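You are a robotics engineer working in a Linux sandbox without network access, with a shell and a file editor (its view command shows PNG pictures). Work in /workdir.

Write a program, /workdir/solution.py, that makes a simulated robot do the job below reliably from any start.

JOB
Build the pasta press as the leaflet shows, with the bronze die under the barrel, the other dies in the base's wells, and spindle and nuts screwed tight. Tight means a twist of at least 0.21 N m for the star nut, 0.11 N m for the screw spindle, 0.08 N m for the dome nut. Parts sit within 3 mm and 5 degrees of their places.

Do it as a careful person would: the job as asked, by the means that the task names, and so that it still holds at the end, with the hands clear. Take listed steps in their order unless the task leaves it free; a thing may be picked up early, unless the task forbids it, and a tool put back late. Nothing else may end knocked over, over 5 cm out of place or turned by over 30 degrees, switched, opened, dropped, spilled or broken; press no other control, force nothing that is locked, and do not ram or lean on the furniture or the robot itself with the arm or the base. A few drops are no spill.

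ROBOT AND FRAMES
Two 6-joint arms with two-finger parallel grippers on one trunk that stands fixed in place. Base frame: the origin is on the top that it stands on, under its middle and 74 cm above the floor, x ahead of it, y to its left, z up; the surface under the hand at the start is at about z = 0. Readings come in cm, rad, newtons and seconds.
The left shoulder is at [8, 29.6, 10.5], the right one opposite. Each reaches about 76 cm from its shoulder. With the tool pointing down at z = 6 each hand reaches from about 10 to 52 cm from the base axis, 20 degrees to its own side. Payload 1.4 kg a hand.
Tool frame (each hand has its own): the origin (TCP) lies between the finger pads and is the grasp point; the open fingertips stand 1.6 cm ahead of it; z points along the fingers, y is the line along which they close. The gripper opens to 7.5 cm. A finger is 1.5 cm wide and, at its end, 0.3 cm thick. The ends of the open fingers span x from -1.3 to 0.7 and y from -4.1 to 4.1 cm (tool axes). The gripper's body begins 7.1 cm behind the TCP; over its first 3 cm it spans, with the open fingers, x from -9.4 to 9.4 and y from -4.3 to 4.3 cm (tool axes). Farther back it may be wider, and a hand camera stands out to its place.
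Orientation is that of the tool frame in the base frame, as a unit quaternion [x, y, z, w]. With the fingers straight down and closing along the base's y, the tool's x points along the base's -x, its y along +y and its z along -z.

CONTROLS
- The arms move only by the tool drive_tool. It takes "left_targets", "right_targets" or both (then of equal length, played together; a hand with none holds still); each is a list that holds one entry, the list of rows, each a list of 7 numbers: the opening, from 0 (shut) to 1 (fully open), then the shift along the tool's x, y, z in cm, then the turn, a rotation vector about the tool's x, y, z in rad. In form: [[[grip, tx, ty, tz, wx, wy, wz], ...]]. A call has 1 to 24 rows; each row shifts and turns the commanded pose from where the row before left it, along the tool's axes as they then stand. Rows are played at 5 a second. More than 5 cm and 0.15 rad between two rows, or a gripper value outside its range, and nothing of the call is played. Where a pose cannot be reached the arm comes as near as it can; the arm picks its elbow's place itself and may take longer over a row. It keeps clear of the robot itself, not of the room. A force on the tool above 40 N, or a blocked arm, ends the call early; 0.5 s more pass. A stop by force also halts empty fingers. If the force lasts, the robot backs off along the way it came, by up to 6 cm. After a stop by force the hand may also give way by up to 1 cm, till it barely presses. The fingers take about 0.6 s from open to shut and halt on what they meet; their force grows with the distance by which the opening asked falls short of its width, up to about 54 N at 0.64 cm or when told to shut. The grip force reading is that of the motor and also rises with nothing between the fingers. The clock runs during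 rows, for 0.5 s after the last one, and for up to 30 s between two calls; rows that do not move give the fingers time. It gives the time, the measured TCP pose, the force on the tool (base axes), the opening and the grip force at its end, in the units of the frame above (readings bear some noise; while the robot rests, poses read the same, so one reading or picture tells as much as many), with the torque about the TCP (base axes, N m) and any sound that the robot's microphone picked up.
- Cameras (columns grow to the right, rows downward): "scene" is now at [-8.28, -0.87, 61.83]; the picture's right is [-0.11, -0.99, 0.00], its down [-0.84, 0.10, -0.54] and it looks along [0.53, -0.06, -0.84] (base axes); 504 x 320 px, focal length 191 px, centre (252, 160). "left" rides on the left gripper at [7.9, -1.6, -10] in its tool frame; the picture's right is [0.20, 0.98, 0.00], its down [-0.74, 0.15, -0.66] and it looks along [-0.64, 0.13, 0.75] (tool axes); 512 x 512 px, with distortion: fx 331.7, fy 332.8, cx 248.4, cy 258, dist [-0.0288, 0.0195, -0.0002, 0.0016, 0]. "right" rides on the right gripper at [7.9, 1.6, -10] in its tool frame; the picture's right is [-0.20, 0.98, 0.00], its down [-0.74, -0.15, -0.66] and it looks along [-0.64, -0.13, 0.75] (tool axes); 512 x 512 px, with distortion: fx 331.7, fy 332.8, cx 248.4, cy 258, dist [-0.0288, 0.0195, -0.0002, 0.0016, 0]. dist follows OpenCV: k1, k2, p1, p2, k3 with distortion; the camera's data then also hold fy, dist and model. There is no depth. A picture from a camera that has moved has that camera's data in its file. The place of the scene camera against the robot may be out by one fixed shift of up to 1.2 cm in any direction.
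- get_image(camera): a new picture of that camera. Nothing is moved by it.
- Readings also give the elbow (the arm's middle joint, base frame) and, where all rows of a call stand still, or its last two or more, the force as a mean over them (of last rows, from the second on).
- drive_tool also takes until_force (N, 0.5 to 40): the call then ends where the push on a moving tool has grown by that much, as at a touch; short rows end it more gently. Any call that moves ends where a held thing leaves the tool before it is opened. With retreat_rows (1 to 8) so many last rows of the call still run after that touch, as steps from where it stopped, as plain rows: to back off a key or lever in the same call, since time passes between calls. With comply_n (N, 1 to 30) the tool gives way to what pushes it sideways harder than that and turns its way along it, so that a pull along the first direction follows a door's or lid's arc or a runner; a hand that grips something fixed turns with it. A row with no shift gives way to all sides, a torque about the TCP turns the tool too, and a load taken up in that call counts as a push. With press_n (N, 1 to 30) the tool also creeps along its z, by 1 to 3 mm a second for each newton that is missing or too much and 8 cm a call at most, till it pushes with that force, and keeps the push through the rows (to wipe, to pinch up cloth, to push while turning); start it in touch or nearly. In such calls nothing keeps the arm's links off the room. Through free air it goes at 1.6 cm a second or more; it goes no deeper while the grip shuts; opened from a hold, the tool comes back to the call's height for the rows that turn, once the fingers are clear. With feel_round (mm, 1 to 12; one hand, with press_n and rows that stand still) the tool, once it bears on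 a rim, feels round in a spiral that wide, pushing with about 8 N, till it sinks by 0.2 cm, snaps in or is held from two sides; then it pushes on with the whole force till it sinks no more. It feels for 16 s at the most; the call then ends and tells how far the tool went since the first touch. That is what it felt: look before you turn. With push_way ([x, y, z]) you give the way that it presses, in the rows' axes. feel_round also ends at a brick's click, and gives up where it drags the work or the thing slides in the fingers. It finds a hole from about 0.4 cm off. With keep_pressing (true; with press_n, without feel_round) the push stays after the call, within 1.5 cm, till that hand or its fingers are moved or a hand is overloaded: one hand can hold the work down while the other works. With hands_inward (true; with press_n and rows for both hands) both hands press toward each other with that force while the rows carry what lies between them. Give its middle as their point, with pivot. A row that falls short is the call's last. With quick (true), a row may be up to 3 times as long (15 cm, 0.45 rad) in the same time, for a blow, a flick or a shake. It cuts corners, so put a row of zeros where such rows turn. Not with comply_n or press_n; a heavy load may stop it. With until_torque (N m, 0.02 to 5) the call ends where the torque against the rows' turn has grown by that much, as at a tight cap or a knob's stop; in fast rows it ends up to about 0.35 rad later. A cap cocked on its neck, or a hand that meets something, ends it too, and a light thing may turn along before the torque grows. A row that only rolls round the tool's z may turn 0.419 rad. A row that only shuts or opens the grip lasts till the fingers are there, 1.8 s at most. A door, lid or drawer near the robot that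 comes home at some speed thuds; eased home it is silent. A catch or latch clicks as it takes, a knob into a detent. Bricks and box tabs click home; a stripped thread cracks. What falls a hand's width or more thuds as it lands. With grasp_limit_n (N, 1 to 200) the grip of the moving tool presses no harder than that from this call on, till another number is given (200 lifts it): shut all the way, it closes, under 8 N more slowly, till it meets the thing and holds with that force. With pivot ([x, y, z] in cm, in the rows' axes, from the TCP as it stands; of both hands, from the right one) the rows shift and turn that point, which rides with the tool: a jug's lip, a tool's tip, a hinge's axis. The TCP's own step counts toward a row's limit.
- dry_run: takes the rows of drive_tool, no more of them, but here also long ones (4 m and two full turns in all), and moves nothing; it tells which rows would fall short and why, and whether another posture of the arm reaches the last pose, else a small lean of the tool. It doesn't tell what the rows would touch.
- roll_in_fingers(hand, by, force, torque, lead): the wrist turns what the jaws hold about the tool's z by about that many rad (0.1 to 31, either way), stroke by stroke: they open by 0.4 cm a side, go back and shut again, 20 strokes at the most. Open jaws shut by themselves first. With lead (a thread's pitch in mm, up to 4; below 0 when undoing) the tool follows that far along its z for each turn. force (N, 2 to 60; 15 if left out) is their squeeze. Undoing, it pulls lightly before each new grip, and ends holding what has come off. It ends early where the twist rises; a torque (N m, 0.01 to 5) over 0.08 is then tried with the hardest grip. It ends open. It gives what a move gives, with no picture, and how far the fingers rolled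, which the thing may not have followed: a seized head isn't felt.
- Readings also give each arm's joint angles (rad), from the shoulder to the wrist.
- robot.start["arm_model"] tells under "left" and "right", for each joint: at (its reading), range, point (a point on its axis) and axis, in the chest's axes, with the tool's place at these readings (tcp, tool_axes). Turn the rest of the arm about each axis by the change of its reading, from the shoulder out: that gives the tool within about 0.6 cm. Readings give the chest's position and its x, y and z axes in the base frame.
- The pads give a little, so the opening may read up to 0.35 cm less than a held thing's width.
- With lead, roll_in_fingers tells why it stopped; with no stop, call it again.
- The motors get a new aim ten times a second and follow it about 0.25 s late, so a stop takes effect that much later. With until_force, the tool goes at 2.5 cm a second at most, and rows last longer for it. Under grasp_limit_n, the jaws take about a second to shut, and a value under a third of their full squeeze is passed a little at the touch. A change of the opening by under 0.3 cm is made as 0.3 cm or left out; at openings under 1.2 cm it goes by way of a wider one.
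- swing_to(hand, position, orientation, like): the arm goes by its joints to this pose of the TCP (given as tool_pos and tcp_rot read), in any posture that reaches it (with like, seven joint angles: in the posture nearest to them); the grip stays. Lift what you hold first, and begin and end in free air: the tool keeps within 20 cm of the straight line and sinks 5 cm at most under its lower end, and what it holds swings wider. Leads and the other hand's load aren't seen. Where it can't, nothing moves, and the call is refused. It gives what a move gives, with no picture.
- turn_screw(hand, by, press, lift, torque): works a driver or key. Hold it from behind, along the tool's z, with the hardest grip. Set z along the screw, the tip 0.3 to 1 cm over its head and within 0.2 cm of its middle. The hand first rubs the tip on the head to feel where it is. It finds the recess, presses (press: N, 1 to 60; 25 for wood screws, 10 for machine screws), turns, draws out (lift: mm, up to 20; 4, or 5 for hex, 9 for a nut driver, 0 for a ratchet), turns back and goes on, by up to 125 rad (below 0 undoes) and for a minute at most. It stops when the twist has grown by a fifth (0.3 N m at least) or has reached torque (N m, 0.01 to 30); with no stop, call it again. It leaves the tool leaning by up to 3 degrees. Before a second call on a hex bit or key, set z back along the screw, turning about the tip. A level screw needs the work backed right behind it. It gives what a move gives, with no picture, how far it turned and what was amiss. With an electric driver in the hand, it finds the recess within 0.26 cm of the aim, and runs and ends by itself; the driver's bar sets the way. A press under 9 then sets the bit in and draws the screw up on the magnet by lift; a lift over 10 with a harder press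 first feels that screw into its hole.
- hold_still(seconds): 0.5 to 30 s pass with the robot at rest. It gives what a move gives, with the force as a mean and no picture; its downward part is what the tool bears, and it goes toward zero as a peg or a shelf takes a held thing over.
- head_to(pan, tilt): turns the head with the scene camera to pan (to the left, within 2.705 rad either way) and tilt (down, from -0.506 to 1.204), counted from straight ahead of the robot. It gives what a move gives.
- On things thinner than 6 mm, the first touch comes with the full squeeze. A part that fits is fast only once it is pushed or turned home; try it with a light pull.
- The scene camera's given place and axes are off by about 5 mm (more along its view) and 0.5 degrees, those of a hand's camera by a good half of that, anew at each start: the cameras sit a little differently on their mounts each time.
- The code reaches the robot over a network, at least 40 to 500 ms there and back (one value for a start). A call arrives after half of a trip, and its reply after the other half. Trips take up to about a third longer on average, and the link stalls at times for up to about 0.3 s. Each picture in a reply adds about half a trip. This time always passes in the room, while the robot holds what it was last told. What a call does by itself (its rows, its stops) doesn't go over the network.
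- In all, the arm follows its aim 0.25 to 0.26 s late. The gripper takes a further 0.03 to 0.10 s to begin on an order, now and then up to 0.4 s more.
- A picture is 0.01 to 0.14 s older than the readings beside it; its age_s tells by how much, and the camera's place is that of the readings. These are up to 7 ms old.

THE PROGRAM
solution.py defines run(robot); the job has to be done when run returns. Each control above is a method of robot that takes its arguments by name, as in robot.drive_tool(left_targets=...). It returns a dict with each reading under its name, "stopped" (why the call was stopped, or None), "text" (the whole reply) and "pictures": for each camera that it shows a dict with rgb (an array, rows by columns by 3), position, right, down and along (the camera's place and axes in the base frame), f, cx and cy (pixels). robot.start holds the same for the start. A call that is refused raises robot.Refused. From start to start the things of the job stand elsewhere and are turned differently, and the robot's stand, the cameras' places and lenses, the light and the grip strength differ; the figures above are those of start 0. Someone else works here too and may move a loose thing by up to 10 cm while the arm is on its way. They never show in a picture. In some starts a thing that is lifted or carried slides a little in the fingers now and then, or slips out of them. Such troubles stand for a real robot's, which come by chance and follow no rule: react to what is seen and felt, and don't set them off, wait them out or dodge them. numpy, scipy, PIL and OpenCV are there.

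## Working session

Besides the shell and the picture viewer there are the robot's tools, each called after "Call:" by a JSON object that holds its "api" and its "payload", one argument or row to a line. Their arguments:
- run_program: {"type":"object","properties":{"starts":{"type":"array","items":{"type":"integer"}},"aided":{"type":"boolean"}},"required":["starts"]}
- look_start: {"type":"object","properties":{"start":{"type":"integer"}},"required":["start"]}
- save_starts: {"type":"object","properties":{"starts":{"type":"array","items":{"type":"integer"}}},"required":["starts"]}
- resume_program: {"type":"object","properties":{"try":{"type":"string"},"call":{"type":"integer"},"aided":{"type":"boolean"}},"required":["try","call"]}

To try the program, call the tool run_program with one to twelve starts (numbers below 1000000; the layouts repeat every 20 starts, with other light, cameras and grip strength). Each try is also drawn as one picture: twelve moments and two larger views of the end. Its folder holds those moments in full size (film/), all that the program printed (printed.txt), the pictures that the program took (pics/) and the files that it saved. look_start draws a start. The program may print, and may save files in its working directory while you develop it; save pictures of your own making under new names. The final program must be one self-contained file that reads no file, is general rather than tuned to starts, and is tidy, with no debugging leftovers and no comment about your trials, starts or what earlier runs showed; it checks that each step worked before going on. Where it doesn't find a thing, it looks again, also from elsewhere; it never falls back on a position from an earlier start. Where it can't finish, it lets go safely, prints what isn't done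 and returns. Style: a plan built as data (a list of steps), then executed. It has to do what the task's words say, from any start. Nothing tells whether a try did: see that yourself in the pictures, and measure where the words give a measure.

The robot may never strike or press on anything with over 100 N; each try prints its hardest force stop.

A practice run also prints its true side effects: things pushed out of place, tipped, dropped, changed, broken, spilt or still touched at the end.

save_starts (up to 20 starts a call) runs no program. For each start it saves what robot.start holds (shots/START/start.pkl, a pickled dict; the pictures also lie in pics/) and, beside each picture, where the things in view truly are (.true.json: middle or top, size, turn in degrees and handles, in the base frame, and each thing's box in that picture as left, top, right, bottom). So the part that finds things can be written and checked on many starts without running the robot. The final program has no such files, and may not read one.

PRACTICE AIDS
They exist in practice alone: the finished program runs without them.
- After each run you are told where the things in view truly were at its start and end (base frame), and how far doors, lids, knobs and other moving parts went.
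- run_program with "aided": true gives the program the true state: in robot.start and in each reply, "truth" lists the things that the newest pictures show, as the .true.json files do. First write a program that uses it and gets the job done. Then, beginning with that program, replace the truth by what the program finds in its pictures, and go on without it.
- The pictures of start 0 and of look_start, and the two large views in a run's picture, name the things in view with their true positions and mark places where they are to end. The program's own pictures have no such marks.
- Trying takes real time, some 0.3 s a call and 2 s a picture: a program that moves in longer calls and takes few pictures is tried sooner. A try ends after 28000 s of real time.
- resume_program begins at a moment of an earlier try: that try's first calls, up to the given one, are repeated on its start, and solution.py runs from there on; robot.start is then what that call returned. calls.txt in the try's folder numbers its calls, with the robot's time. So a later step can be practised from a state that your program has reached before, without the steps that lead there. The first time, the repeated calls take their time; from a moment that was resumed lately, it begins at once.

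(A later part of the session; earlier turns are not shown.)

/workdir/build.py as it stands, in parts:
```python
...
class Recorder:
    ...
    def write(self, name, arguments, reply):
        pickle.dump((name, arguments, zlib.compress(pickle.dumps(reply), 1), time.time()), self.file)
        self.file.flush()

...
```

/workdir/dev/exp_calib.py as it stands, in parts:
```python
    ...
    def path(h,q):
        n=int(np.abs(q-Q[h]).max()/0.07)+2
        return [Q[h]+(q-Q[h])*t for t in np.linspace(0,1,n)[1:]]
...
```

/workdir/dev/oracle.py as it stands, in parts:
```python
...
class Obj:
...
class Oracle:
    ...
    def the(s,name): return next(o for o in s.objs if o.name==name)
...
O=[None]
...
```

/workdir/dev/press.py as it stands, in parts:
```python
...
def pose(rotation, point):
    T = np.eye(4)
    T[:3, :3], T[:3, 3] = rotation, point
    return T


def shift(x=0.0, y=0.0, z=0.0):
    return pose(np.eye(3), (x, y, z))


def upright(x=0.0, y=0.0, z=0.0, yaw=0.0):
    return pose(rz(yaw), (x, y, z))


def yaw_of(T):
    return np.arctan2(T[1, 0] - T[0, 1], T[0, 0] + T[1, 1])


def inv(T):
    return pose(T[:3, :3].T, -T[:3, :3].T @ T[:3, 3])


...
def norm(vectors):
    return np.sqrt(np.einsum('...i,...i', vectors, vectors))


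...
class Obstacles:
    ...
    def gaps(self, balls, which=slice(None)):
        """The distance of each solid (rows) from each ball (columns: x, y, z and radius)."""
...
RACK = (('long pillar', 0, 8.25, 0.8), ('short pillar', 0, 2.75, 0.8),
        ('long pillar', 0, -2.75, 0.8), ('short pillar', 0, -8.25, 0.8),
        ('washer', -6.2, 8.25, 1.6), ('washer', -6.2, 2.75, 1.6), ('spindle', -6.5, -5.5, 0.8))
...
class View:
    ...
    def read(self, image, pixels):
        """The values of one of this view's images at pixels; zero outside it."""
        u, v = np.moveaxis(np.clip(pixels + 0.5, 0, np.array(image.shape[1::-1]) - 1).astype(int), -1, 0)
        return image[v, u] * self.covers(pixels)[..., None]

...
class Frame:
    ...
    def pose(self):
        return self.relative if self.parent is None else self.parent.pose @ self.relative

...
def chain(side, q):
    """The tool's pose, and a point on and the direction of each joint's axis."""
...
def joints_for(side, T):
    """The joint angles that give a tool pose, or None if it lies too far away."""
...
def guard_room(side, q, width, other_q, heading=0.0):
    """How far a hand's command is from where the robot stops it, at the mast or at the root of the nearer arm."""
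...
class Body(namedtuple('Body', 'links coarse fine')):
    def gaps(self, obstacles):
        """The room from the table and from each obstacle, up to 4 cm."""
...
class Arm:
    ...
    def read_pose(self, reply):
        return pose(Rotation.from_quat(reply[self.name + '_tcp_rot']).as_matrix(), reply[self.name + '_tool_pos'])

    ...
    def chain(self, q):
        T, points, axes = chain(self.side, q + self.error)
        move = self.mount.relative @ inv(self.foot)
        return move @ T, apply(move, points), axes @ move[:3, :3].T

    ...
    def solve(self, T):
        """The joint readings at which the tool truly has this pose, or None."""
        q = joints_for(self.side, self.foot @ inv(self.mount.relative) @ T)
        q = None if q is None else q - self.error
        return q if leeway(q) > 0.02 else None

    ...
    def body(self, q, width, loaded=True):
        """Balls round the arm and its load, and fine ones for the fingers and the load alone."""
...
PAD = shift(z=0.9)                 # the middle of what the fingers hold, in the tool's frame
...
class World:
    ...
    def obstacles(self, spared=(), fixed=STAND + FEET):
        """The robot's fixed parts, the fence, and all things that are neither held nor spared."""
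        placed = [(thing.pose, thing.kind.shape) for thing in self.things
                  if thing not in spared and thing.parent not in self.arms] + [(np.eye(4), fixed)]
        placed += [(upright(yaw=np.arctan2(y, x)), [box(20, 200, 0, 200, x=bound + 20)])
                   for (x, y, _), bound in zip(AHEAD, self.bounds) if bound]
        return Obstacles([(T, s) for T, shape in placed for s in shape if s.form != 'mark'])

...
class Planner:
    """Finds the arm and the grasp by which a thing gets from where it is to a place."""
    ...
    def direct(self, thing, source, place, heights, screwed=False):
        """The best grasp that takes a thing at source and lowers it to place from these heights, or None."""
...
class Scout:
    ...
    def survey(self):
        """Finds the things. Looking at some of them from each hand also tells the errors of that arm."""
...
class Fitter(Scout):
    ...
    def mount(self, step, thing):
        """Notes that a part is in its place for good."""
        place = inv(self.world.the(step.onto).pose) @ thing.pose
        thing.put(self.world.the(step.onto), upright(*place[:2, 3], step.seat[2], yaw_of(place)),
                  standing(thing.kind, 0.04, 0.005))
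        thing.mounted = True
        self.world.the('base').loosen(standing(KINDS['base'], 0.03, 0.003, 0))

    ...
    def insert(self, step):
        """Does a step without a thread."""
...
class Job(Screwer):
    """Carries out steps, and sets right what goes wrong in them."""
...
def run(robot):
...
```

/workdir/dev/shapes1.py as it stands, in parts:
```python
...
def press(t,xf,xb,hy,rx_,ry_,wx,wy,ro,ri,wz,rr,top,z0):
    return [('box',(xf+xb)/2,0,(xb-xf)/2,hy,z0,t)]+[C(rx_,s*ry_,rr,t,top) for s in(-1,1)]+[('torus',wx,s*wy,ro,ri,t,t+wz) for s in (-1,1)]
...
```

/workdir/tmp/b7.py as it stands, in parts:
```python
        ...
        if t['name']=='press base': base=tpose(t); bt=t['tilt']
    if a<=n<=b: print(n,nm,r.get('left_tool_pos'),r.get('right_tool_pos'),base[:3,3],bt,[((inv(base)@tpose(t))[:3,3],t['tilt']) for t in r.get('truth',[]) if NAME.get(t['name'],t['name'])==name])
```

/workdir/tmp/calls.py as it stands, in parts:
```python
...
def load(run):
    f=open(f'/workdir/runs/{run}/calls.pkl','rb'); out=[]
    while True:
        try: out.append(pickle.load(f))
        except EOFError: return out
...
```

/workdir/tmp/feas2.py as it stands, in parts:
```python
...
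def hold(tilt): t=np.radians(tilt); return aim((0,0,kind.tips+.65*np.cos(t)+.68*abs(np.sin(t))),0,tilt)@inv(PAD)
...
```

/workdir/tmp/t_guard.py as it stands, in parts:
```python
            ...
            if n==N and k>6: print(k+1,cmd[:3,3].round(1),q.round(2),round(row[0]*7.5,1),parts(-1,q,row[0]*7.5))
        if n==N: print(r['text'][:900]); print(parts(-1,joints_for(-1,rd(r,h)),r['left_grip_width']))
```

```bash
cd /workdir; cat > dev/oracle2.py <<'E'
"""the oracle on the things and arm errors of a saved survey. usage: oracle2.py RUNDIR..."""
import sys,glob; sys.path.insert(0,'/workdir/dev')
from oracle import *
import oracle
for d in sys.argv[1:]:
    n=int(d.split('start')[1])
    old=pickle.load(open(sorted(glob.glob(f'/workdir/runs/{d}/st/*.pkl'),key=lambda f:int(f.split('/')[-1][:-4]))[0],'rb'))[0]
    s=O[0]=Oracle(n%20); s.objs=[Obj(t.name,upright(*t.pose[:2,3],0,yaw_of(t.pose))) for t in old.world.things if t.parent is None]
    s.objs+=[Obj(k,s.the('rack').T@shift(*p)) for k,*p in RACK]
    def init(j,robot):
        oracle._init(j,robot); robot.job=j
        for a,b in zip(j.world.arms,old.world.arms): a.mount.relative=b.mount.relative.copy(); a.offsets.values=b.offsets.values.copy()
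    Job.__init__=init
    f=open(f'/workdir/tmp/w/oracle{n}.txt','w'); notes=[]; t0=time.process_time()
    def log(*a):
        print(s.n,f'{s.t:.0f} cpu {time.process_time()-t0:.0f}',*a,file=f,flush=True)
        if a[0] in('TROUBLE','no watcher'): notes.append(f'{s.k}: {a[-1]}')
        if a[0]=='grasp' and (a[4] or a[2]>4): notes.append(f'{s.k}: {"staged" if a[4] else ""} {a[2]:.1f}')
        if a[0]=='stroke': notes.append(f'{a[1][0]}{a[3]:.0f}')
        if a[0]=='search': notes.append('s')
    press.log=log; press.print=lambda *a:notes.append(' '.join(map(str,a))[:70]) if 'Stopped' in a[0] or 'clear' in a[0] or 'built' in a[0] else None
    try: run(s)
    except Exception: notes.append(traceback.format_exc()[-700:])
    print(n,f'sim {s.t:.0f} calls {s.n} cpu {time.process_time()-t0:.0f}',notes,s.hits,[round(o.tq,2) for o in s.objs if hasattr(o,'tq')],flush=True)
E
export OMP_NUM_THREADS=1
timeout 500 python3 dev/oracle2.py 044_start674 043_start604 044_start605 044_start607 > tmp/o_a.txt 2>&1 &
timeout 500 python3 dev/oracle2.py 043_start614 044_start615 044_start616 044_start618 > tmp/o_b.txt 2>&1 &
wait; cat tmp/o_a.txt tmp/o_b.txt; grep -v "option\|sight\|slack" runs/044_start674/log.txt | sed -n '/NUT/,/gripped/p' | cut -c1-160
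```

```text
674 sim 1748 calls 871 cpu 110 ['s', '5:  4.9', '10: staged 1.6', 'l108', '14: staged 6.8', 'l108', 'l114', '17: staged 0.1', 'l108', 'The press is built.'] {} [np.float64(0.37), np.float64(0.36), np.float64(0.32), np.float64(0.52)]
604 sim 1583 calls 794 cpu 71 ['5:  5.1', 'l114', 'l114', 'l120', 'l108', 'The press is built.'] {} [np.float64(0.35), np.float64(0.35), np.float64(0.32), np.float64(0.34)]
605 sim 1650 calls 824 cpu 105 ['s', 's', 's', '0: no watcher', '5:  5.1', '7: staged 1.8', 'l108', 'l114', 'l120', 'l102', 'The press is built.'] {} [np.float64(0.37), np.float64(0.38), np.float64(0.47), np.float64(0.34)]
607 sim 1674 calls 840 cpu 68 ['5:  4.9', 'l108', 'l102', 'l108', '16: staged 0.0', 'l102', 'The press is built.'] {} [np.float64(0.37), np.float64(0.36), np.float64(0.47), np.float64(0.35)]
614 sim 1739 calls 869 cpu 93 ['5:  4.9', '10: staged 1.4', 'l108', '14: staged 6.9', 'l108', 'l114', '17: staged 0.1', 'l108', 'The press is built.'] {} [np.float64(0.37), np.float64(0.36), np.float64(0.32), np.float64(0.52)]
615 sim 1610 calls 816 cpu 62 ['3: staged 0.4', '5:  4.9', 'l108', 'l114', 'l108', 'l114', 'The press is built.'] {} [np.float64(0.36), np.float64(0.38), np.float64(0.33), np.float64(0.35)]
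616 sim 1655 calls 834 cpu 63 ['3: staged 0.5', '5:  4.9', 'l108', 'l114', 'l108', '17: staged 1.0', 'l114', 'The press is built.'] {} [np.float64(0.42), np.float64(0.35), np.float64(0.32), np.float64(0.35)]
618 sim 1639 calls 823 cpu 72 ['5:  4.9', 'l108', 'l108', 'l114', 'l102', 'The press is built.'] {} [np.float64(0.36), np.float64(0.37), np.float64(0.47), np.float64(0.52)]
  33  113.9 NUT star nut [12.06 36.41 -0.  ]
  33  113.9 grasp left 10.52 -30 True
  35  144.1    travel left [-1.5 -0.6 -0.8 mm 0.2 -0.4 0.1 deg] False
  36  144.1    look left crosshead 0.88 d0.9; star nut 0.92 d3.9
  36  144.1 grasp left 12.42 -35 True
  37  168.8    travel left [-2.4 -0.9 -0.3 mm -0.1 -0.2 0.2 deg] False
  38  168.8    look left crosshead 0.87 d0.6; star nut 0.93 d0.6; star nut 0.93 d0.6
  41  172.3    look left crosshead 0.92 d0.7; star nut 0.85 d0.6
  42  175.4    approach [1.13 2.13 0.74]
  43  177.9    approach [0.6  0.53 1.31]
  44  180.5    approach [ 0.87 -0.29  0.81]
  45  182.1 gripped 2.82 off [1.6 -1.8 -0.5 mm 0.6 0.1 0.2 deg]
```

```bash
cd /workdir; python3 build.py final && python3 tmp/lint.py; cp solution.py tmp/solution_v38.py; rm -rf src_v38; cp -r src src_v38; diff tmp/solution_v37.py tmp/solution_v38.py; python3 build.py exp_foot
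```

```text
unused defs ['run']
unused attrs []
undefined []
long lines []
blank runs []
281a282,286
> def off_centre(width, offset, azimuths, cost):
>     """Grips beyond the middle of a thing, for where it stands too close to an arm's foot for any other."""
>     return tuple(Grip(width, offset * np.cos(np.radians(a)), offset * np.sin(np.radians(a)), a, cost) for a in azimuths)
> 
> 
309c314,315
<                      tuple(Grip(3.25, azimuth=a, cost=1.5) for a in (0, 10, 20, 40, 50))),
---
>                      tuple(Grip(3.25, azimuth=a, cost=1.5) for a in (0, 10, 20, 40, 50))
>                      + off_centre(2.9, 0.6, (30, 20, 40, 10, 50), 3.0) + off_centre(2.9, 0.95, (30, 20, 40), 4.0)),
1627c1633
< TABLE_TILTS = (30, 40, 47, 20, 10, 0, -10, -20, -30, -40)  # for a thing that only moves about the table
---
> TABLE_TILTS = (30, 40, 47, 20, 10, 0, -10, -20, -30, -35, -40)  # for a thing that only moves about the table
```

Call:
{"api": "run_program", "payload": {
  "starts": [623,643,628,694],
  "aided": true
}}

```text
start 623: the program ran to its end; ended at 200 s after 58 calls; force stops 0; side effects: pp nut is still touched; picture: runs/045_start623/film.png
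truly, at the start (base frame, cm): press base middle [27.6, 7.8, 10.8], turned -89.0 degrees; short pillar middle [43.6, 37.1, 3.6], turned -78.0 degrees; long pillar middle [42.5, 42.5, 5.6], turned -78.0 degrees; brass washer middle [36.4, 41.3, 1.8], turned -78.0 degrees; short pillar middle [45.8, 26.4, 3.6], turned -78.0 degrees; long pillar middle [44.7, 31.7, 5.6], turned -78.0 degrees; brass washer middle [37.5, 35.9, 1.8], turned -78.0 degrees; die plate middle [24.4, -11.8, 0.7], turned -94.0 degrees; crosshead bar middle [28.8, 31.4, 1.1], turned -92.0 degrees; bronze die middle [43.5, 4.7, 0.7], turned -78.0 degrees; white die middle [37.0, -6.7, 0.7], turned -98.0 degrees; steel die middle [34.5, 51.4, 0.7], turned -59.0 degrees; brass barrel middle [36.0, -21.7, 3.1], turned -96.0 degrees; nylon piston middle [15.3, -26.6, 2.5], turned -76.0 degrees; hand wheel middle [34.0, -35.3, 1.2], turned -80.0 degrees; star nut middle [25.3, 49.1, 1.0], turned -118.0 degrees
truly, at the end (base frame, cm): press base middle [27.6, 7.8, 10.8], turned -89.0 degrees; short pillar middle [43.6, 37.1, 3.6], turned -78.0 degrees; long pillar middle [42.5, 42.5, 5.6], turned -78.0 degrees; brass washer middle [36.4, 41.3, 1.8], turned -78.0 degrees; short pillar middle [45.8, 26.4, 3.6], turned -78.0 degrees; long pillar middle [44.7, 31.7, 5.6], turned -78.0 degrees; brass washer middle [37.5, 35.9, 1.8], turned -78.0 degrees; die plate middle [24.4, -11.8, 0.7], turned -94.0 degrees; crosshead bar middle [28.8, 31.4, 1.1], turned -92.0 degrees; bronze die middle [43.5, 4.7, 0.7], turned -78.0 degrees; white die middle [37.0, -6.7, 0.7], turned -98.0 degrees; steel die middle [34.5, 51.4, 0.7], turned -59.0 degrees; brass barrel middle [36.0, -21.7, 3.1], turned -96.0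 degrees; nylon piston middle [15.3, -26.6, 2.5], turned -76.0 degrees; hand wheel middle [34.0, -35.3, 1.2], turned -80.0 degrees; star nut middle [21.6, 42.8, 25.5], turned 148.0 degrees
held left 2.77
real 287 cpu 54

start 643: the program ran to its end; ended at 179 s after 56 calls; force stops 0; side effects: pp nut is still touched; picture: runs/045_start643/film.png
truly, at the start (base frame, cm): press base middle [27.6, 7.8, 10.8], turned -89.0 degrees; short pillar middle [43.6, 37.2, 3.6], turned -78.0 degrees; long pillar middle [42.5, 42.6, 5.6], turned -78.0 degrees; short pillar middle [45.8, 26.4, 3.6], turned -78.0 degrees; long pillar middle [44.7, 31.8, 5.6], turned -78.0 degrees; die plate middle [24.4, -11.8, 0.7], turned -94.0 degrees; crosshead bar middle [28.8, 31.4, 1.1], turned -92.0 degrees; bronze die middle [43.5, 4.7, 0.7], turned -78.0 degrees; white die middle [37.0, -6.7, 0.7], turned -98.0 degrees; steel die middle [34.5, 51.4, 0.7], turned -59.0 degrees; brass barrel middle [36.0, -21.7, 3.1], turned -96.0 degrees; nylon piston middle [15.3, -26.6, 2.5], turned -76.0 degrees; hand wheel middle [34.0, -35.3, 1.2], turned -80.0 degrees; star nut middle [25.3, 49.1, 1.0], turned -118.0 degrees; screw spindle middle [38.9, 27.8, 6.8], turned -77.0 degrees; dome nut middle [15.8, -20.4, 1.0], turned -82.0 degrees
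truly, at the end (base frame, cm): press base middle [27.6, 7.8, 10.8], turned -89.0 degrees; short pillar middle [43.6, 37.2, 3.6], turned -78.0 degrees; long pillar middle [42.5, 42.6, 5.6], turned -78.0 degrees; brass washer middle [36.4, 41.3, 1.8], turned -78.0 degrees; short pillar middle [45.8, 26.4, 3.6], turned -78.0 degrees; long pillar middle [44.7, 31.8, 5.6], turned -78.0 degrees; die plate middle [24.4, -11.8, 0.7], turned -94.0 degrees; crosshead bar middle [28.8, 31.4, 1.1], turned -92.0 degrees; bronze die middle [43.5, 4.7, 0.7], turned -78.0 degrees; white die middle [37.0, -6.7, 0.7], turned -98.0 degrees; steel die middle [34.5, 51.4, 0.7], turned -59.0 degrees; brass barrel middle [36.0, -21.7, 3.1], turned -96.0 degrees; nylon piston middle [15.3, -26.6, 2.5], turned -76.0 degrees; hand wheel middle [34.0, -35.3, 1.2], turned -80.0 degrees; star nut middle [21.4, 43.0, 25.4], turned -151.0 degrees; star nut middle [25.3, 49.1, 1.0], turned -118.0 degrees
held left 2.77
real 276 cpu 53

start 628: the program ran to its end; ended at 241 s after 68 calls; force stops 0; side effects: pp nut is still touched; picture: runs/045_start628/film.png
truly, at the start (base frame, cm): press base middle [28.5, 14.8, 10.8], turned -97.0 degrees; short pillar middle [36.0, 42.3, 3.6], turned -80.0 degrees; long pillar middle [35.0, 47.7, 5.6], turned -80.0 degrees; brass washer middle [28.9, 46.6, 1.8], turned -80.0 degrees; short pillar middle [37.8, 31.4, 3.6], turned -80.0 degrees; long pillar middle [36.9, 36.9, 5.6], turned -80.0 degrees; die plate middle [13.6, -0.5, 0.7], turned -81.0 degrees; crosshead bar middle [14.9, 24.5, 1.1], turned -93.0 degrees; bronze die middle [35.2, 0.3, 0.7], turned -72.0 degrees; white die middle [26.0, -8.6, 0.7], turned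 -116.0 degrees; steel die middle [33.5, 56.4, 0.7], turned -97.0 degrees; brass barrel middle [31.4, -16.6, 3.1], turned -87.0 degrees; nylon piston middle [9.3, -13.5, 2.5], turned -77.0 degrees; hand wheel middle [29.7, -30.3, 1.2], turned -66.0 degrees; star nut middle [7.0, 45.6, 1.0], turned -60.0 degrees; screw spindle middle [31.0, 33.1, 6.8], turned -80.0 degrees
truly, at the end (base frame, cm): press base middle [28.5, 14.8, 10.8], turned -97.0 degrees; short pillar middle [36.0, 42.3, 3.6], turned -80.0 degrees; long pillar middle [35.0, 47.7, 5.6], turned -80.0 degrees; brass washer middle [28.9, 46.6, 1.8], turned -80.0 degrees; short pillar middle [37.8, 31.4, 3.6], turned -80.0 degrees; long pillar middle [36.9, 36.9, 5.6], turned -80.0 degrees; die plate middle [13.4, -0.2, 0.7], turned -80.0 degrees; crosshead bar middle [14.9, 24.5, 1.1], turned -93.0 degrees; bronze die middle [35.2, 0.3, 0.7], turned -72.0 degrees; white die middle [26.0, -8.6, 0.7], turned -116.0 degrees; steel die middle [33.5, 56.4, 0.7], turned -97.0 degrees; brass barrel middle [31.4, -16.6, 3.1], turned -87.0 degrees; nylon piston middle [9.3, -13.5, 2.5], turned -77.0 degrees; hand wheel middle [29.7, -30.3, 1.2], turned -66.0 degrees; star nut middle [22.1, 42.3, 24.5], turned 150.0 degrees; screw spindle middle [31.0, 33.1, 6.8], turned -80.0 degrees
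fetch: the left arm fell short
held left 2.78
real 380 cpu 95

start 694: the program ran to its end; ended at 370 s after 115 calls; force stops 0; side effects: none; picture: runs/045_start694/film.png
truly, at the start (base frame, cm): press base middle [29.8, 10.0, 10.8], turned -89.0 degrees; short pillar middle [42.7, 36.5, 3.6], turned -59.0 degrees; long pillar middle [39.9, 41.2, 5.6], turned -59.0 degrees; brass washer middle [34.6, 38.0, 1.8], turned -59.0 degrees; short pillar middle [48.4, 27.1, 3.6], turned -59.0 degrees; long pillar middle [45.5, 31.8, 5.6], turned -59.0 degrees; brass washer middle [37.4, 33.3, 1.8], turned -59.0 degrees; die plate middle [17.7, -9.9, 0.7], turned -69.0 degrees; crosshead bar middle [16.6, 24.3, 1.1], turned -95.0 degrees; bronze die middle [34.4, -5.1, 0.7], turned -71.0 degrees; white die middle [37.8, -12.6, 0.7], turned -77.0 degrees; brass barrel middle [35.4, -20.2, 3.1], turned -86.0 degrees; nylon piston middle [23.5, -25.2, 2.5], turned -79.0 degrees; hand wheel middle [37.5, -32.7, 1.2], turned -99.0 degrees; screw spindle middle [41.3, 26.1, 6.8], turned -59.0 degrees; dome nut middle [25.2, -34.4, 1.0], turned -89.0 degrees
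truly, at the end (base frame, cm): press base middle [29.8, 10.0, 10.8], turned -89.0 degrees; short pillar middle [42.7, 36.5, 3.6], turned -59.0 degrees; long pillar middle [39.9, 41.2, 5.6], turned -59.0 degrees; short pillar middle [48.4, 27.1, 3.6], turned -59.0 degrees; long pillar middle [45.5, 31.8, 5.6], turned -59.0 degrees; brass washer middle [37.4, 33.3, 1.8], turned -60.0 degrees; die plate middle [17.7, -9.9, 0.7], turned -69.0 degrees; crosshead bar middle [16.6, 24.3, 1.1], turned -95.0 degrees; bronze die middle [34.4, -5.1, 0.7], turned -71.0 degrees; white die middle [37.8, -12.6, 0.7], turned -77.0 degrees; brass barrel middle [35.4, -20.2, 3.1], turned -86.0 degrees; nylon piston middle [23.5, -25.2, 2.5], turned -79.0 degrees; hand wheel middle [37.5, -32.7, 1.2], turned -99.0 degrees; star nut middle [38.1, 37.5, 2.1], turned 87.0 degrees; screw spindle middle [41.3, 26.1, 6.8], turned -59.0 degrees; dome nut middle [25.2, -34.4, 1.0], turned -89.0 degrees
fetch: the left arm fell short
fetch: the left arm stopped in row 15 (left hand): the held thing left the tool; the commanded pose is now the measured one
fetch: the star nut is missing
fetch: the star nut is missing
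gave up
real 513 cpu 105
```

```bash
cd /workdir; cp tmp/solution_v38.py solution.py; for s in 623 643 628 694; do echo == $s; grep -v "approach\|option\|sight\|slack\|found\|travel\|look" runs/045_start$s/log.txt | cut -c1-200; done
```

```text
== 623
  28  104.0 search ['star nut'] [12. 52.  0.]
  30  109.9 SAVED 0 real 156 cpu 29
  30  109.9 NUT star nut [12.11 38.2  -0.  ]
  30  109.9 grasp left 5.82 -35 True
  38  146.5 gripped 2.85 off [-0.9 -0.5 -0.4 mm 0.0 -0.2 -0.2 deg]
  46  167.5 grasp left 1.19 35 False
  55  188.3 gripped 2.77 off [-0.3 0.4 1.1 mm -0.2 -0.0 -0.4 deg]
== 643
  27   95.5 SAVED 0 real 135 cpu 27
  27   95.5 NUT star nut [13.26 38.48  0.  ]
  27   95.5 grasp left 5.83 -35 True
  34  127.8 gripped 2.77 off [-0.4 -0.1 0.6 mm -0.2 -0.2 0.0 deg]
  43  149.2 grasp left 1.21 35 False
  52  168.2 gripped 2.77 off [-0.5 -0.0 1.5 mm -0.2 -0.0 -0.3 deg]
== 628
  23   78.7 search ['star nut', 'star nut'] [14. 60.  0.]
  25   83.9 search ['star nut', 'star nut'] [12. 42.  0.]
  29   92.9 SAVED 0 real 140 cpu 29
  29   92.9 NUT star nut [10.85 39.61 -0.  ]
  29   92.9 grasp left 5.14 -20 True
  36  124.9 TROUBLE the left arm fell short
  40  133.2 grasp left 5.53 -40 True
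  47  168.0 gripped 3.14 off [-1.4 0.4 0.0 mm -0.1 -0.3 0.0 deg]
  48  170.3 blocked
  57  215.0 grasp left 1.38 35 False
  65  230.9 gripped 2.78 off [-0.7 -0.8 -0.2 mm -0.1 -0.3 -0.1 deg]
== 694
  26   94.6 SAVED 0 real 133 cpu 25
  26   94.6 NUT star nut [12.15 36.28  0.  ]
  26   94.6 grasp left 11.83 -35 True
  27  123.5 TROUBLE the left arm fell short
  31  130.0 grasp left 14.81 -35 True
  40  172.5 gripped 3.06 off [1.0 -0.6 -0.8 mm 0.4 -0.0 0.1 deg]
  42  179.4 STOPPED stopped in row 15 (left hand): the held thing left the tool; the commanded pose is now the measured one
  42  179.4 TROUBLE the left arm stopped in row 15 (left hand): the held thing left the tool; the commanded pose is now the measured one
  48  187.0 search ['star nut'] [42.01 36.2   1.  ]
  51  195.4 search ['star nut'] [48. 46.  0.]
  53  200.3 search ['star nut'] [46. 20.  0.]
  56  210.7 search ['star nut'] [16. 46.  0.]
  58  217.8 search ['star nut'] [54. 30.  0.]
  61  225.2 search ['star nut'] [ 20. -38.   0.]
  66  233.5 search ['star nut'] [ 16. -52.   0.]
  68  238.1 search ['star nut'] [22. 32.  0.]
  70  244.1 search ['star nut'] [38.  6.  0.]
  74  256.0 search ['star nut'] [18. 38.  0.]
  77  265.5 search ['star nut'] [18. 64.  0.]
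  79  271.5 search ['star nut'] [ 34. -24.   0.]
  82  281.7 TROUBLE the star nut is missing
  86  292.9 search ['star nut'] [42.01 36.2   1.  ]
  89  301.3 search ['star nut'] [42. 16.  0.]
  92  311.1 search ['star nut'] [48. 52.  0.]
  94  315.7 search ['star nut'] [16. 40.  0.]
  96  320.8 search ['star nut'] [52. 30.  0.]
  98  326.9 search ['star nut'] [44. 42.  0.]
 100  330.8 search ['star nut'] [ 32. -28.   0.]
 103  339.2 search ['star nut'] [ 12. -38.   0.]
 105  346.1 search ['star nut'] [22. 66.  0.]
 107  351.2 search ['star nut'] [32. 26.  0.]
 109  356.4 search ['star nut'] [ 26. -56.   0.]
 112  361.4 search ['star nut'] [-2. 42.  0.]
 115  370.2 TROUBLE the star nut is missing
```

```bash
cd /workdir; grep -v "option\|sight\|slack" runs/045_start694/log.txt | sed -n '/NUT/,/search/p' | cut -c1-220; sed -n 24,46p runs/045_start694/calls.txt; ls runs/045_start694/pics | grep png | tr '\n' ' '; ls runs/045_start694/st; cat dev/rig.py | head -70
```

```text
  26   94.6 NUT star nut [12.15 36.28  0.  ]
  26   94.6 grasp left 11.83 -35 True
  27  123.5 NOTE left hand out of reach, approached as far as the arm can row 23 (row 23: the arm would meet the robot's body; short by 0.3 cm and 0.0 rad)
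  27  123.5 TROUBLE the left arm fell short
  30  130.0    travel left [-0.3 -1.0 -0.3 mm 0.2 -0.0 0.1 deg] False
  31  130.0    look scene rack 0.87 d0.4; base 0.87 d0.3; die plate 0.95 d0.3; crosshead 0.97 d0.3; wheel 0.83 d0.4; barrel 0.90 d0.3; piston 0.85 d0.3; white die 0.86 d0.3; steel die 0.95 d0.3; bronze die 0.97 d0.3; sta
  31  130.0 grasp left 14.81 -35 True
  32  160.4    travel left [-1.4 -0.3 -1.0 mm -0.1 -0.1 -0.2 deg] False
  33  160.4    look left crosshead 0.90 d1.4; star nut 0.94 d1.5
  36  163.6    look left crosshead 0.94 d0.7; star nut 0.87 d0.7
  37  166.4    approach [0.83 1.1  1.24]
  38  168.9    approach [-0.09  0.31  1.53]
  39  171.4    approach [-0.22  0.1   1.53]
  40  172.5 gripped 3.06 off [1.0 -0.6 -0.8 mm 0.4 -0.0 0.1 deg]
  42  179.4 STOPPED stopped in row 15 (left hand): the held thing left the tool; the commanded pose is now the measured one
  42  179.4 TROUBLE the left arm stopped in row 15 (left hand): the held thing left the tool; the commanded pose is now the measured one
  47  187.0    travel left [-0.4 -0.8 -1.8 mm 0.3 -0.2 -0.3 deg] False
  48  187.0    look scene rack 0.85 d0.3; base 0.88 d0.4; die plate 0.96 d0.4; crosshead 0.97 d0.2; wheel 0.83 d0.7; barrel 0.90 d0.6; piston 0.87 d0.6; white die 0.86 d0.5; steel die 0.94 d0.2; bronze die 0.97 d0.5; sta
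  48  187.0 search ['star nut'] [42.01 36.2   1.  ]
24 85.2 s get_image
25 91.6 s drive_tool
26 94.6 s drive_tool
27 123.5 s drive_tool
28 124.8 s drive_tool
29 125.6 s swing_to
30 130.0 s drive_tool
31 130.2 s get_image
32 160.4 s drive_tool
33 160.6 s get_image
34 161.9 s drive_tool
35 163.6 s drive_tool
36 163.7 s get_image
37 166.4 s drive_tool
38 168.9 s drive_tool
39 171.4 s drive_tool
40 172.5 s drive_tool
41 174.7 s drive_tool
42 179.4 s drive_tool
43 180.5 s drive_tool
44 181.8 s drive_tool
45 182.6 s drive_tool
46 183.5 s swing_to
000_left.png 000_right.png 000_scene.png 008_scene.png 012_left.png 015_left.png 019_left.png 026_right.png 029_right.png 033_right.png 043_scene.png 046_left.png 049_left.png 063_scene.png 066_left.png 069_left.png 072_left.png 075_left.png 079_left.png 084_right.png 087_right.png 089_left.png 094_left.png 098_left.png 100_left.png 104_right.png 108_scene.png 111_left.png 115_left.png 117_left.png 119_left.png 121_left.png 124_left.png 127_right.png 129_right.png 132_left.png 134_left.png 137_right.png 141_left.png 26.pkl
"""development rig: call counting, overlays, state pickles"""
import press, pickle, time, os, json, traceback
from press import *
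np.set_printoptions(precision=2,suppress=True,linewidth=170)
NAME={'press base':'base','brass washer':'washer','crosshead bar':'crosshead','brass barrel':'barrel','nylon piston':'piston','hand wheel':'wheel','screw spindle':'spindle'}
def tpose(t):
    T=upright(*t['centre'][:2],t['foot_top_z'][0],np.radians(t['yaw']+90))
    return T@shift(x=3) if t['name']=='press base' else T
def lean(r):
    return {**r,'pictures':{c:{k:v for k,v in p.items() if k!='rgb'} for c,p in r.get('pictures',{}).items()}}
class Rob:
    def __init__(s,robot,n=0):
        s._r=robot; s.start=robot.start; s.Refused=robot.Refused; s.n=n; s.t=robot.start.get('t',0); s.last=robot.start; s.f=open('calls.pkl','wb'); s.t0=time.time(); s.known={}; s.truth=[]; s.job=None
        pickle.dump(('start',{},robot.start,n),s.f); s.watch(robot.start)
    def watch(s,r):
        if not r.get('truth'): return
        s.truth=r['truth']; held={a.load.name for a in s.job.world.arms if a.load} if s.job else ()
        for t in r['truth']:
            name=NAME.get(t['name'],t['name']); old=s.known.setdefault(name,[]); now=np.array(t['centre']+[t['tilt']/20]); most=2 if name in('short pillar','long pillar','washer','star nut') else 1
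            d=[norm(now-o) for o in old]
            if len(old)<most and min(d,default=9)>1.5: old.append(now); continue
            k=int(np.argmin(d))
            if d[k]>.45:
                if len(old)==2:
                    rest=[np.array(u['centre']+[u['tilt']/20]) for u in r['truth'] if u['name']==t['name'] and u is not t]
                    if rest and norm(rest[0]-old[k])<.45: k=1-k
                if name not in held and R[0]: log('    truth',name,old[k][:3],'->',now[:3],'tilt',t['tilt'])
                old[k]=now
    def __getattr__(s,name):
        if name.startswith('_'): raise AttributeError(name)
        f=getattr(s._r,name)
        def call(**k):
            t0=time.time(); r=f(**k); r['real']=time.time()-t0; s.n+=1; s.t=r.get('t',s.t)
            if 't' in r: s.last=r
            s.watch(r)
            pickle.dump((name,k,lean(r),s.n),s.f); s.f.flush()
            if r.get('stopped'): log('STOPPED',r['stopped'])
            for key in r:
                if 'sound' in key or 'heard' in key or 'out of reach' in key: log('NOTE',key,r[key])
            return r
        return call
R=[None]
def fmt(a):
    if isinstance(a,(float,np.floating)): return f'{a:.2f}'
    if isinstance(a,np.ndarray) and a.shape==(6,): return '['+' '.join(f'{10*x:.1f}' for x in a[:3])+' mm '+' '.join(f'{np.degrees(x):.1f}' for x in a[3:])+' deg]'
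    return str(a)
LOGF=[None]
def log(*a):
    if LOGF[0] is None: LOGF[0]=open('log.txt','w')
    print(f'{R[0].n:4d} {R[0].t:6.1f}',*[fmt(x) for x in a],file=LOGF[0],flush=True)
press.log=log
_study=World.study; _view=View.__init__
def view_init(v,picture,camera): _view(v,picture,camera); v.n=R[0].n if R[0] else 0
View.__init__=view_init
def study(w,views,things,suspect=None):
    before={t:t.middle-views[0].eye for t in things}
    sh=_study(w,views,things,suspect)
    cams=[next((a.name for a in w.arms if a.camera is view.camera),'scene') for view in views]
    log('   look',*cams,'; '.join(f'{t.name} {s:.2f} d{10*norm(t.middle-views[0].camera.pose[:3,3]-before[t]):.1f}' for t,s in sh.items() if s is not None))
    rob=w.robot; w.robot=None; pairs=[a.pairs for a in w.arms]
    for a in w.arms: a.robot=None; a.pairs=[]
    with open('looks.pkl','ab') as f:
        cov=w.belief.covariance; poses=[view.camera.pose for view in views]; w.belief.covariance=None
        for cam,view,T in zip(cams,views,poses): pickle.dump((view.n,cam,T,w,[sh.get(t) for t in w.things]),f)
    w.belief.covariance=cov; w.robot=rob
    for a,p in zip(w.arms,pairs): a.robot=rob; a.pairs=p
    return sh
World.study=study
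def set_robot(job,robot):
    job.world.robot=robot
```

View /workdir/runs/045_start694/film.png

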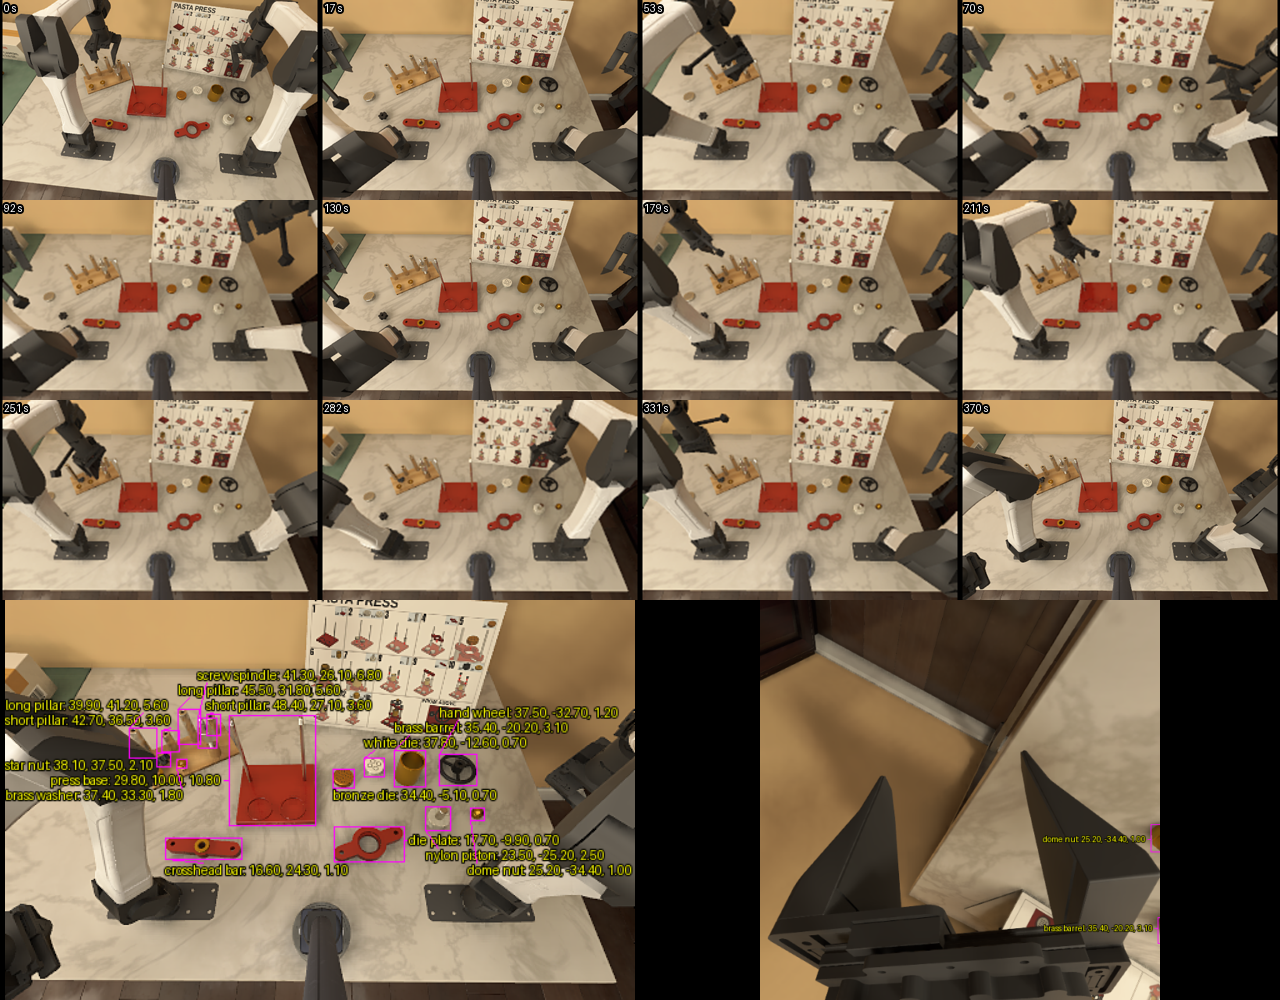

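```bash
cd /workdir; python3 build.py; python3 - <<'E'
import sys,pickle,glob
sys.path.insert(0,'/workdir/dev')
import press
from press import *
np.set_printoptions(precision=2,suppress=True,linewidth=170)
def load(p):
    f=open(p,'rb'); out=[]
    while True:
        try: out.append(pickle.load(f))
        except EOFError: return out
for d,n0 in (('045_start694',40),('044_start674',45),('043_start614',29),('043_start634',32),('043_start654',37),('045_start623',38),('045_start643',34),('045_start628',47)):
    calls=load(f'runs/{d}/calls.pkl'); looks=[l for l in load(f'runs/{d}/looks.pkl') if l[0]<=n0]
    w=looks[-1][3]; arm=w.arms[0]; nut=min([t for t in w.things if t.name=='star nut'],key=lambda t:norm(t.pose[:2,3]-[6,30]))
    r=[c for c in calls if c[3]==n0][0][2]
    T=arm.chain(joints_for(-1,arm.read_pose(r)))[0]; M=inv(nut.pose)@T@PAD
    ydir=M[:3,1]; az=np.degrees(np.arctan2(-ydir[0],ydir[1])); along=np.array([np.cos(np.radians(az)),np.sin(np.radians(az))])
    print(d,'az',round(az%60),'off',round(M[:2,3]@along,2),'h',round(M[2,3],2),'tilt',round(np.degrees(np.arccos(-M[2,2]))),'nut-mount',nut.pose[:2,3]-arm.mount.relative[:2,3],
      [(c[3],c[2].get('left_grip_width'),c[2].get('left_grip_force')) for c in calls if n0<=c[3]<=n0+3 and 'left_grip_width' in c[2]])
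    if d.endswith('694'):
        for c in calls:
            if 41<=c[3]<=43: print(c[3],c[2]['left_tool_pos'],c[2]['text'][:400].replace('\n',' | '))
E
```

```text
045_start694 az 50 off 0.57 h 1.58 tilt 35 nut-mount [6.83 6.39] [(40, 3.06, 51.9), (41, 3.06, 52.0), (42, 0.0, 36.4), (43, 0.0, 36.1)]
41 [13.45, 36.6, 7.62] t: 174.7 | left_tool_pos: [13.45, 36.6, 7.62] | left_tcp_rot: [-0.484, 0.814, -0.171, -0.272] | left_force: [-0.3, 0.0, -2.1] | left_wrist_torque: [0.04, -0.1, 0.0] | left_grip_width: 3.06 | left_grip_force: 52.0 | left_joint angles: [-0.937, 0.143, 0.0, 2.19, 1.456, 1.473, 0.103] | left_elbow: [9.41, 34.6, 36.59] | right_tool_pos: [21.81, -41.81, 25.63] | right_tcp_rot: [0.248, 0.908, -0.085, 0.326] | right_force: [0.
42 [40.81, 35.58, 16.81] t: 179.4 | left_tool_pos: [40.81, 35.58, 16.81] | left_tcp_rot: [-0.386, 0.903, -0.039, 0.186] | left_force: [-1.1, -1.0, -0.8] | left_wrist_torque: [-0.03, 0.03, 0.0] | left_grip_width: 0.0 | left_grip_force: 36.4 | left_joint angles: [-0.234, 0.101, 0.0, 1.562, 1.096, 1.557, 0.578] | left_elbow: [10.6, 31.1, 36.78] | right_tool_pos: [21.82, -41.82, 25.62] | right_tcp_rot: [0.248, 0.908, -0.085, 0.326] | right_force: 
43 [40.81, 35.58, 16.81] t: 180.5 | left_tool_pos: [40.81, 35.58, 16.81] | left_tcp_rot: [-0.386, 0.903, -0.039, 0.186] | left_force: [-2.4, -0.5, -2.8] | left_wrist_torque: [-0.02, -0.07, -0.01] | left_grip_width: 0.0 | left_grip_force: 36.1 | left_joint angles: [-0.234, 0.103, 0.0, 1.562, 1.096, 1.557, 0.578] | left_elbow: [10.6, 31.1, 36.78] | right_tool_pos: [21.82, -41.82, 25.62] | right_tcp_rot: [0.248, 0.908, -0.085, 0.326] | right_forc
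044_start674 az 40 off 0.85 h 1.6 tilt 35 nut-mount [6.83 6.37] [(45, 2.82, 52.3), (46, 2.79, 51.3), (47, 2.79, 51.5), (48, 2.79, 52.5)]
043_start614 az 40 off 1.06 h 1.37 tilt 30 nut-mount [6.87 6.3 ] [(29, 2.79, 51.7), (30, 2.79, 52.3), (31, 2.79, 52.3), (32, 2.79, 51.8)]
043_start634 az 40 off 1.05 h 1.39 tilt 30 nut-mount [6.96 6.28] [(32, 2.77, 52.6), (33, 2.77, 51.6), (34, 2.74, 51.5), (35, 2.74, 52.0)]
043_start654 az 40 off 0.87 h 1.46 tilt 30 nut-mount [6.81 6.38] [(37, 2.8, 51.8), (38, 2.8, 52.3), (39, 2.8, 51.2), (40, 2.8, 52.0)]
045_start623 az 50 off 0.72 h 1.44 tilt 35 nut-mount [6.78 8.46] [(38, 2.85, 56.9), (39, 2.85, 57.0), (40, 2.81, 57.0), (41, 2.77, 56.6)]
045_start643 az 40 off 0.57 h 1.4 tilt 35 nut-mount [6.87 8.37] [(34, 2.77, 57.0), (35, 2.77, 56.9), (36, 2.77, 56.9), (37, 2.77, 57.1)]
045_start628 az 50 off 0.11 h 1.38 tilt 40 nut-mount [4.98 9.66] [(47, 3.14, 54.2), (48, 3.14, 53.8), (49, 3.14, 54.2), (50, 3.14, 53.7)]
```

View /workdir/runs/045_start694/pics/049_left.png

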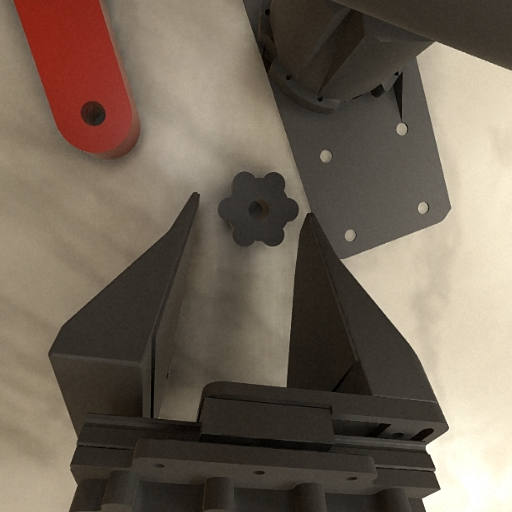

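```bash
cd /workdir; sed -i 's/off_centre(2.9, 0.6, (30, 20, 40, 10, 50), 3.0)/off_centre(2.9, 0.6, (30, 20, 40), 3.0)/' src/20_parts.py; python3 build.py; cat > tmp/feas5.py <<'E'
import sys,pickle,glob,time
sys.path.insert(0,'/workdir/dev')
import press
from press import *
np.set_printoptions(precision=2,suppress=True,linewidth=170)
def load(p):
    f=open(p,'rb'); out=[]
    while True:
        try: out.append(pickle.load(f))
        except EOFError: return out
for d,n0 in (('045_start694',40),('044_start674',45),('043_start614',29),('043_start634',32),('043_start654',37),('045_start623',38),('045_start643',34)):
    job=pickle.load(open(glob.glob(f'/workdir/runs/{d}/st/*.pkl')[0],'rb'))[0]
    looks=[l for l in load(f'/workdir/runs/{d}/looks.pkl') if l[0]<=n0]; out=[]
    for w in (job.world,looks[-1][3]):
        P=Planner(w); nut=min([t for t in w.things if t.name=='star nut'],key=lambda t:norm(t.pose[:2,3]-[6,30]))
        for shy in (0,.4):
            P.shyness=shy; g=P.direct(nut,nut.pose,upright(20,50),(0,3)) or P.direct(nut,nut.pose,upright(45,5),(0,3))
            if not g: out.append('-'); continue
            qs=[g.arm.solve(shift(z=h)@nut.pose@g.hold) for h in (0,5)]; wd=g.width+1.6; M=g.hold@PAD; az=np.degrees(np.arctan2(-M[0,1],M[1,1]))%60
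            out.append(f'{g.cost:.1f} t{g.tilt} a{az:.0f} o{norm(M[:2,3]):.1f} g{min(guard_room(g.arm.side,q,wd,g.arm.partner.rest) for q in qs):.2f} e{min(g.arm.body(q,wd).elbow_room for q in qs):.1f} gap{min(g.arm.body(q,wd).gaps(w.obstacles([nut]))[1:].min() for q in qs):.2f}')
    print(d[-3:],' | '.join(out),flush=True)
E
time OMP_NUM_THREADS=1 python3 tmp/feas5.py
```

```text
694 13.7 t-35 a30 o0.9 g0.29 e0.4 gap0.27 | 15.6 t-35 a30 o0.9 g0.29 e0.4 gap0.27 | 11.3 t-35 a40 o0.9 g0.49 e0.6 gap0.23 | 12.6 t-35 a40 o0.9 g0.49 e0.6 gap0.23
674 10.7 t-35 a40 o0.6 g0.45 e0.6 gap0.25 | 11.9 t-35 a40 o0.9 g0.70 e0.8 gap0.22 | 12.4 t-35 a40 o0.9 g0.45 e0.6 gap0.08 | 13.8 t-35 a40 o0.9 g0.45 e0.6 gap0.08
614 10.8 t-35 a40 o0.9 g0.42 e0.5 gap0.20 | 12.3 t-35 a40 o0.9 g0.42 e0.5 gap0.20 | 10.9 t-35 a40 o0.9 g0.48 e0.6 gap0.19 | 12.1 t-35 a40 o0.9 g0.48 e0.6 gap0.19
634 11.0 t-35 a40 o0.9 g0.41 e0.6 gap0.20 | 12.5 t-35 a40 o0.9 g0.41 e0.6 gap0.20 | 10.9 t-35 a40 o0.9 g0.46 e0.6 gap0.23 | 12.2 t-35 a40 o0.9 g0.46 e0.6 gap0.23
654 11.1 t-35 a40 o0.9 g0.39 e0.6 gap0.24 | 12.7 t-35 a40 o0.9 g0.39 e0.6 gap0.24 | 11.0 t-35 a40 o0.9 g0.46 e0.6 gap0.23 | 12.4 t-35 a40 o0.9 g0.46 e0.6 gap0.23
623 6.6 t-35 a40 o0.9 g0.64 e0.6 gap1.46 | 7.4 t-35 a40 o0.9 g0.64 e0.6 gap1.46 | 4.1 t-40 a30 o0.0 g0.11 e0.5 gap1.12 | 6.9 t-40 a30 o0.0 g0.11 e0.5 gap1.12
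643 5.7 t-35 a40 o0.6 g0.51 e0.5 gap1.80 | 6.8 t-35 a40 o0.6 g0.51 e0.5 gap1.80 | 6.5 t-35 a40 o0.9 g0.64 e0.7 gap1.52 | 7.3 t-35 a40 o0.9 g0.64 e0.7 gap1.52
real	0m20.956s
user	0m20.876s
sys	0m0.064s
```

```bash
cd /workdir; python3 - <<'E'
s=open('tmp/feas5.py').read()
s=s.replace("for w in (job.world,looks[-1][3]):","for w in (looks[-1][3],):").replace("for shy in (0,.4):\n","for t in w.inventory: t.lost=t.lost or (t is not nut and t.name not in('base','rack'))\n        for dx in (0,-.4,-.4):\n            shy=0; nut.relative=shift(dx)@nut.relative; w.arms[0].mount.relative=shift(dx)@w.arms[0].mount.relative; out.append(f'x{nut.pose[0,3]:.1f}')\n").replace(",('045_start623',38),('045_start643',34)","")
open('tmp/feas6.py','w').write(s)
E
time OMP_NUM_THREADS=1 python3 tmp/feas6.py; python3 build.py exp_foot
```

```text
694 x12.1 | 7.2 t-35 a40 o0.9 g0.49 e0.6 gap0.60 | x11.7 | 7.9 t-35 a40 o0.9 g0.49 e0.6 gap0.20 | x11.3 | 11.6 t-35 a30 o0.9 g0.36 e0.4 gap0.12
674 x11.6 | 8.2 t-35 a40 o0.9 g0.45 e0.6 gap0.08 | x11.2 | 12.0 t-35 a20 o0.9 g0.17 e0.3 gap0.37 | x10.8 | -
614 x13.3 | 6.7 t-35 a40 o0.9 g0.48 e0.6 gap1.65 | x12.9 | 6.8 t-35 a40 o0.9 g0.48 e0.6 gap1.29 | x12.5 | 7.0 t-35 a40 o0.9 g0.48 e0.6 gap0.89
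634 x12.9 | 6.8 t-35 a40 o0.9 g0.46 e0.6 gap1.34 | x12.5 | 7.0 t-35 a40 o0.9 g0.46 e0.6 gap0.94 | x12.1 | 7.3 t-35 a40 o0.9 g0.46 e0.6 gap0.54
654 x12.6 | 6.9 t-35 a40 o0.9 g0.46 e0.6 gap1.07 | x12.2 | 7.2 t-35 a40 o0.9 g0.46 e0.6 gap0.67 | x11.8 | 7.8 t-35 a40 o0.9 g0.46 e0.6 gap0.27
real	0m10.642s
user	0m10.583s
sys	0m0.044s
```

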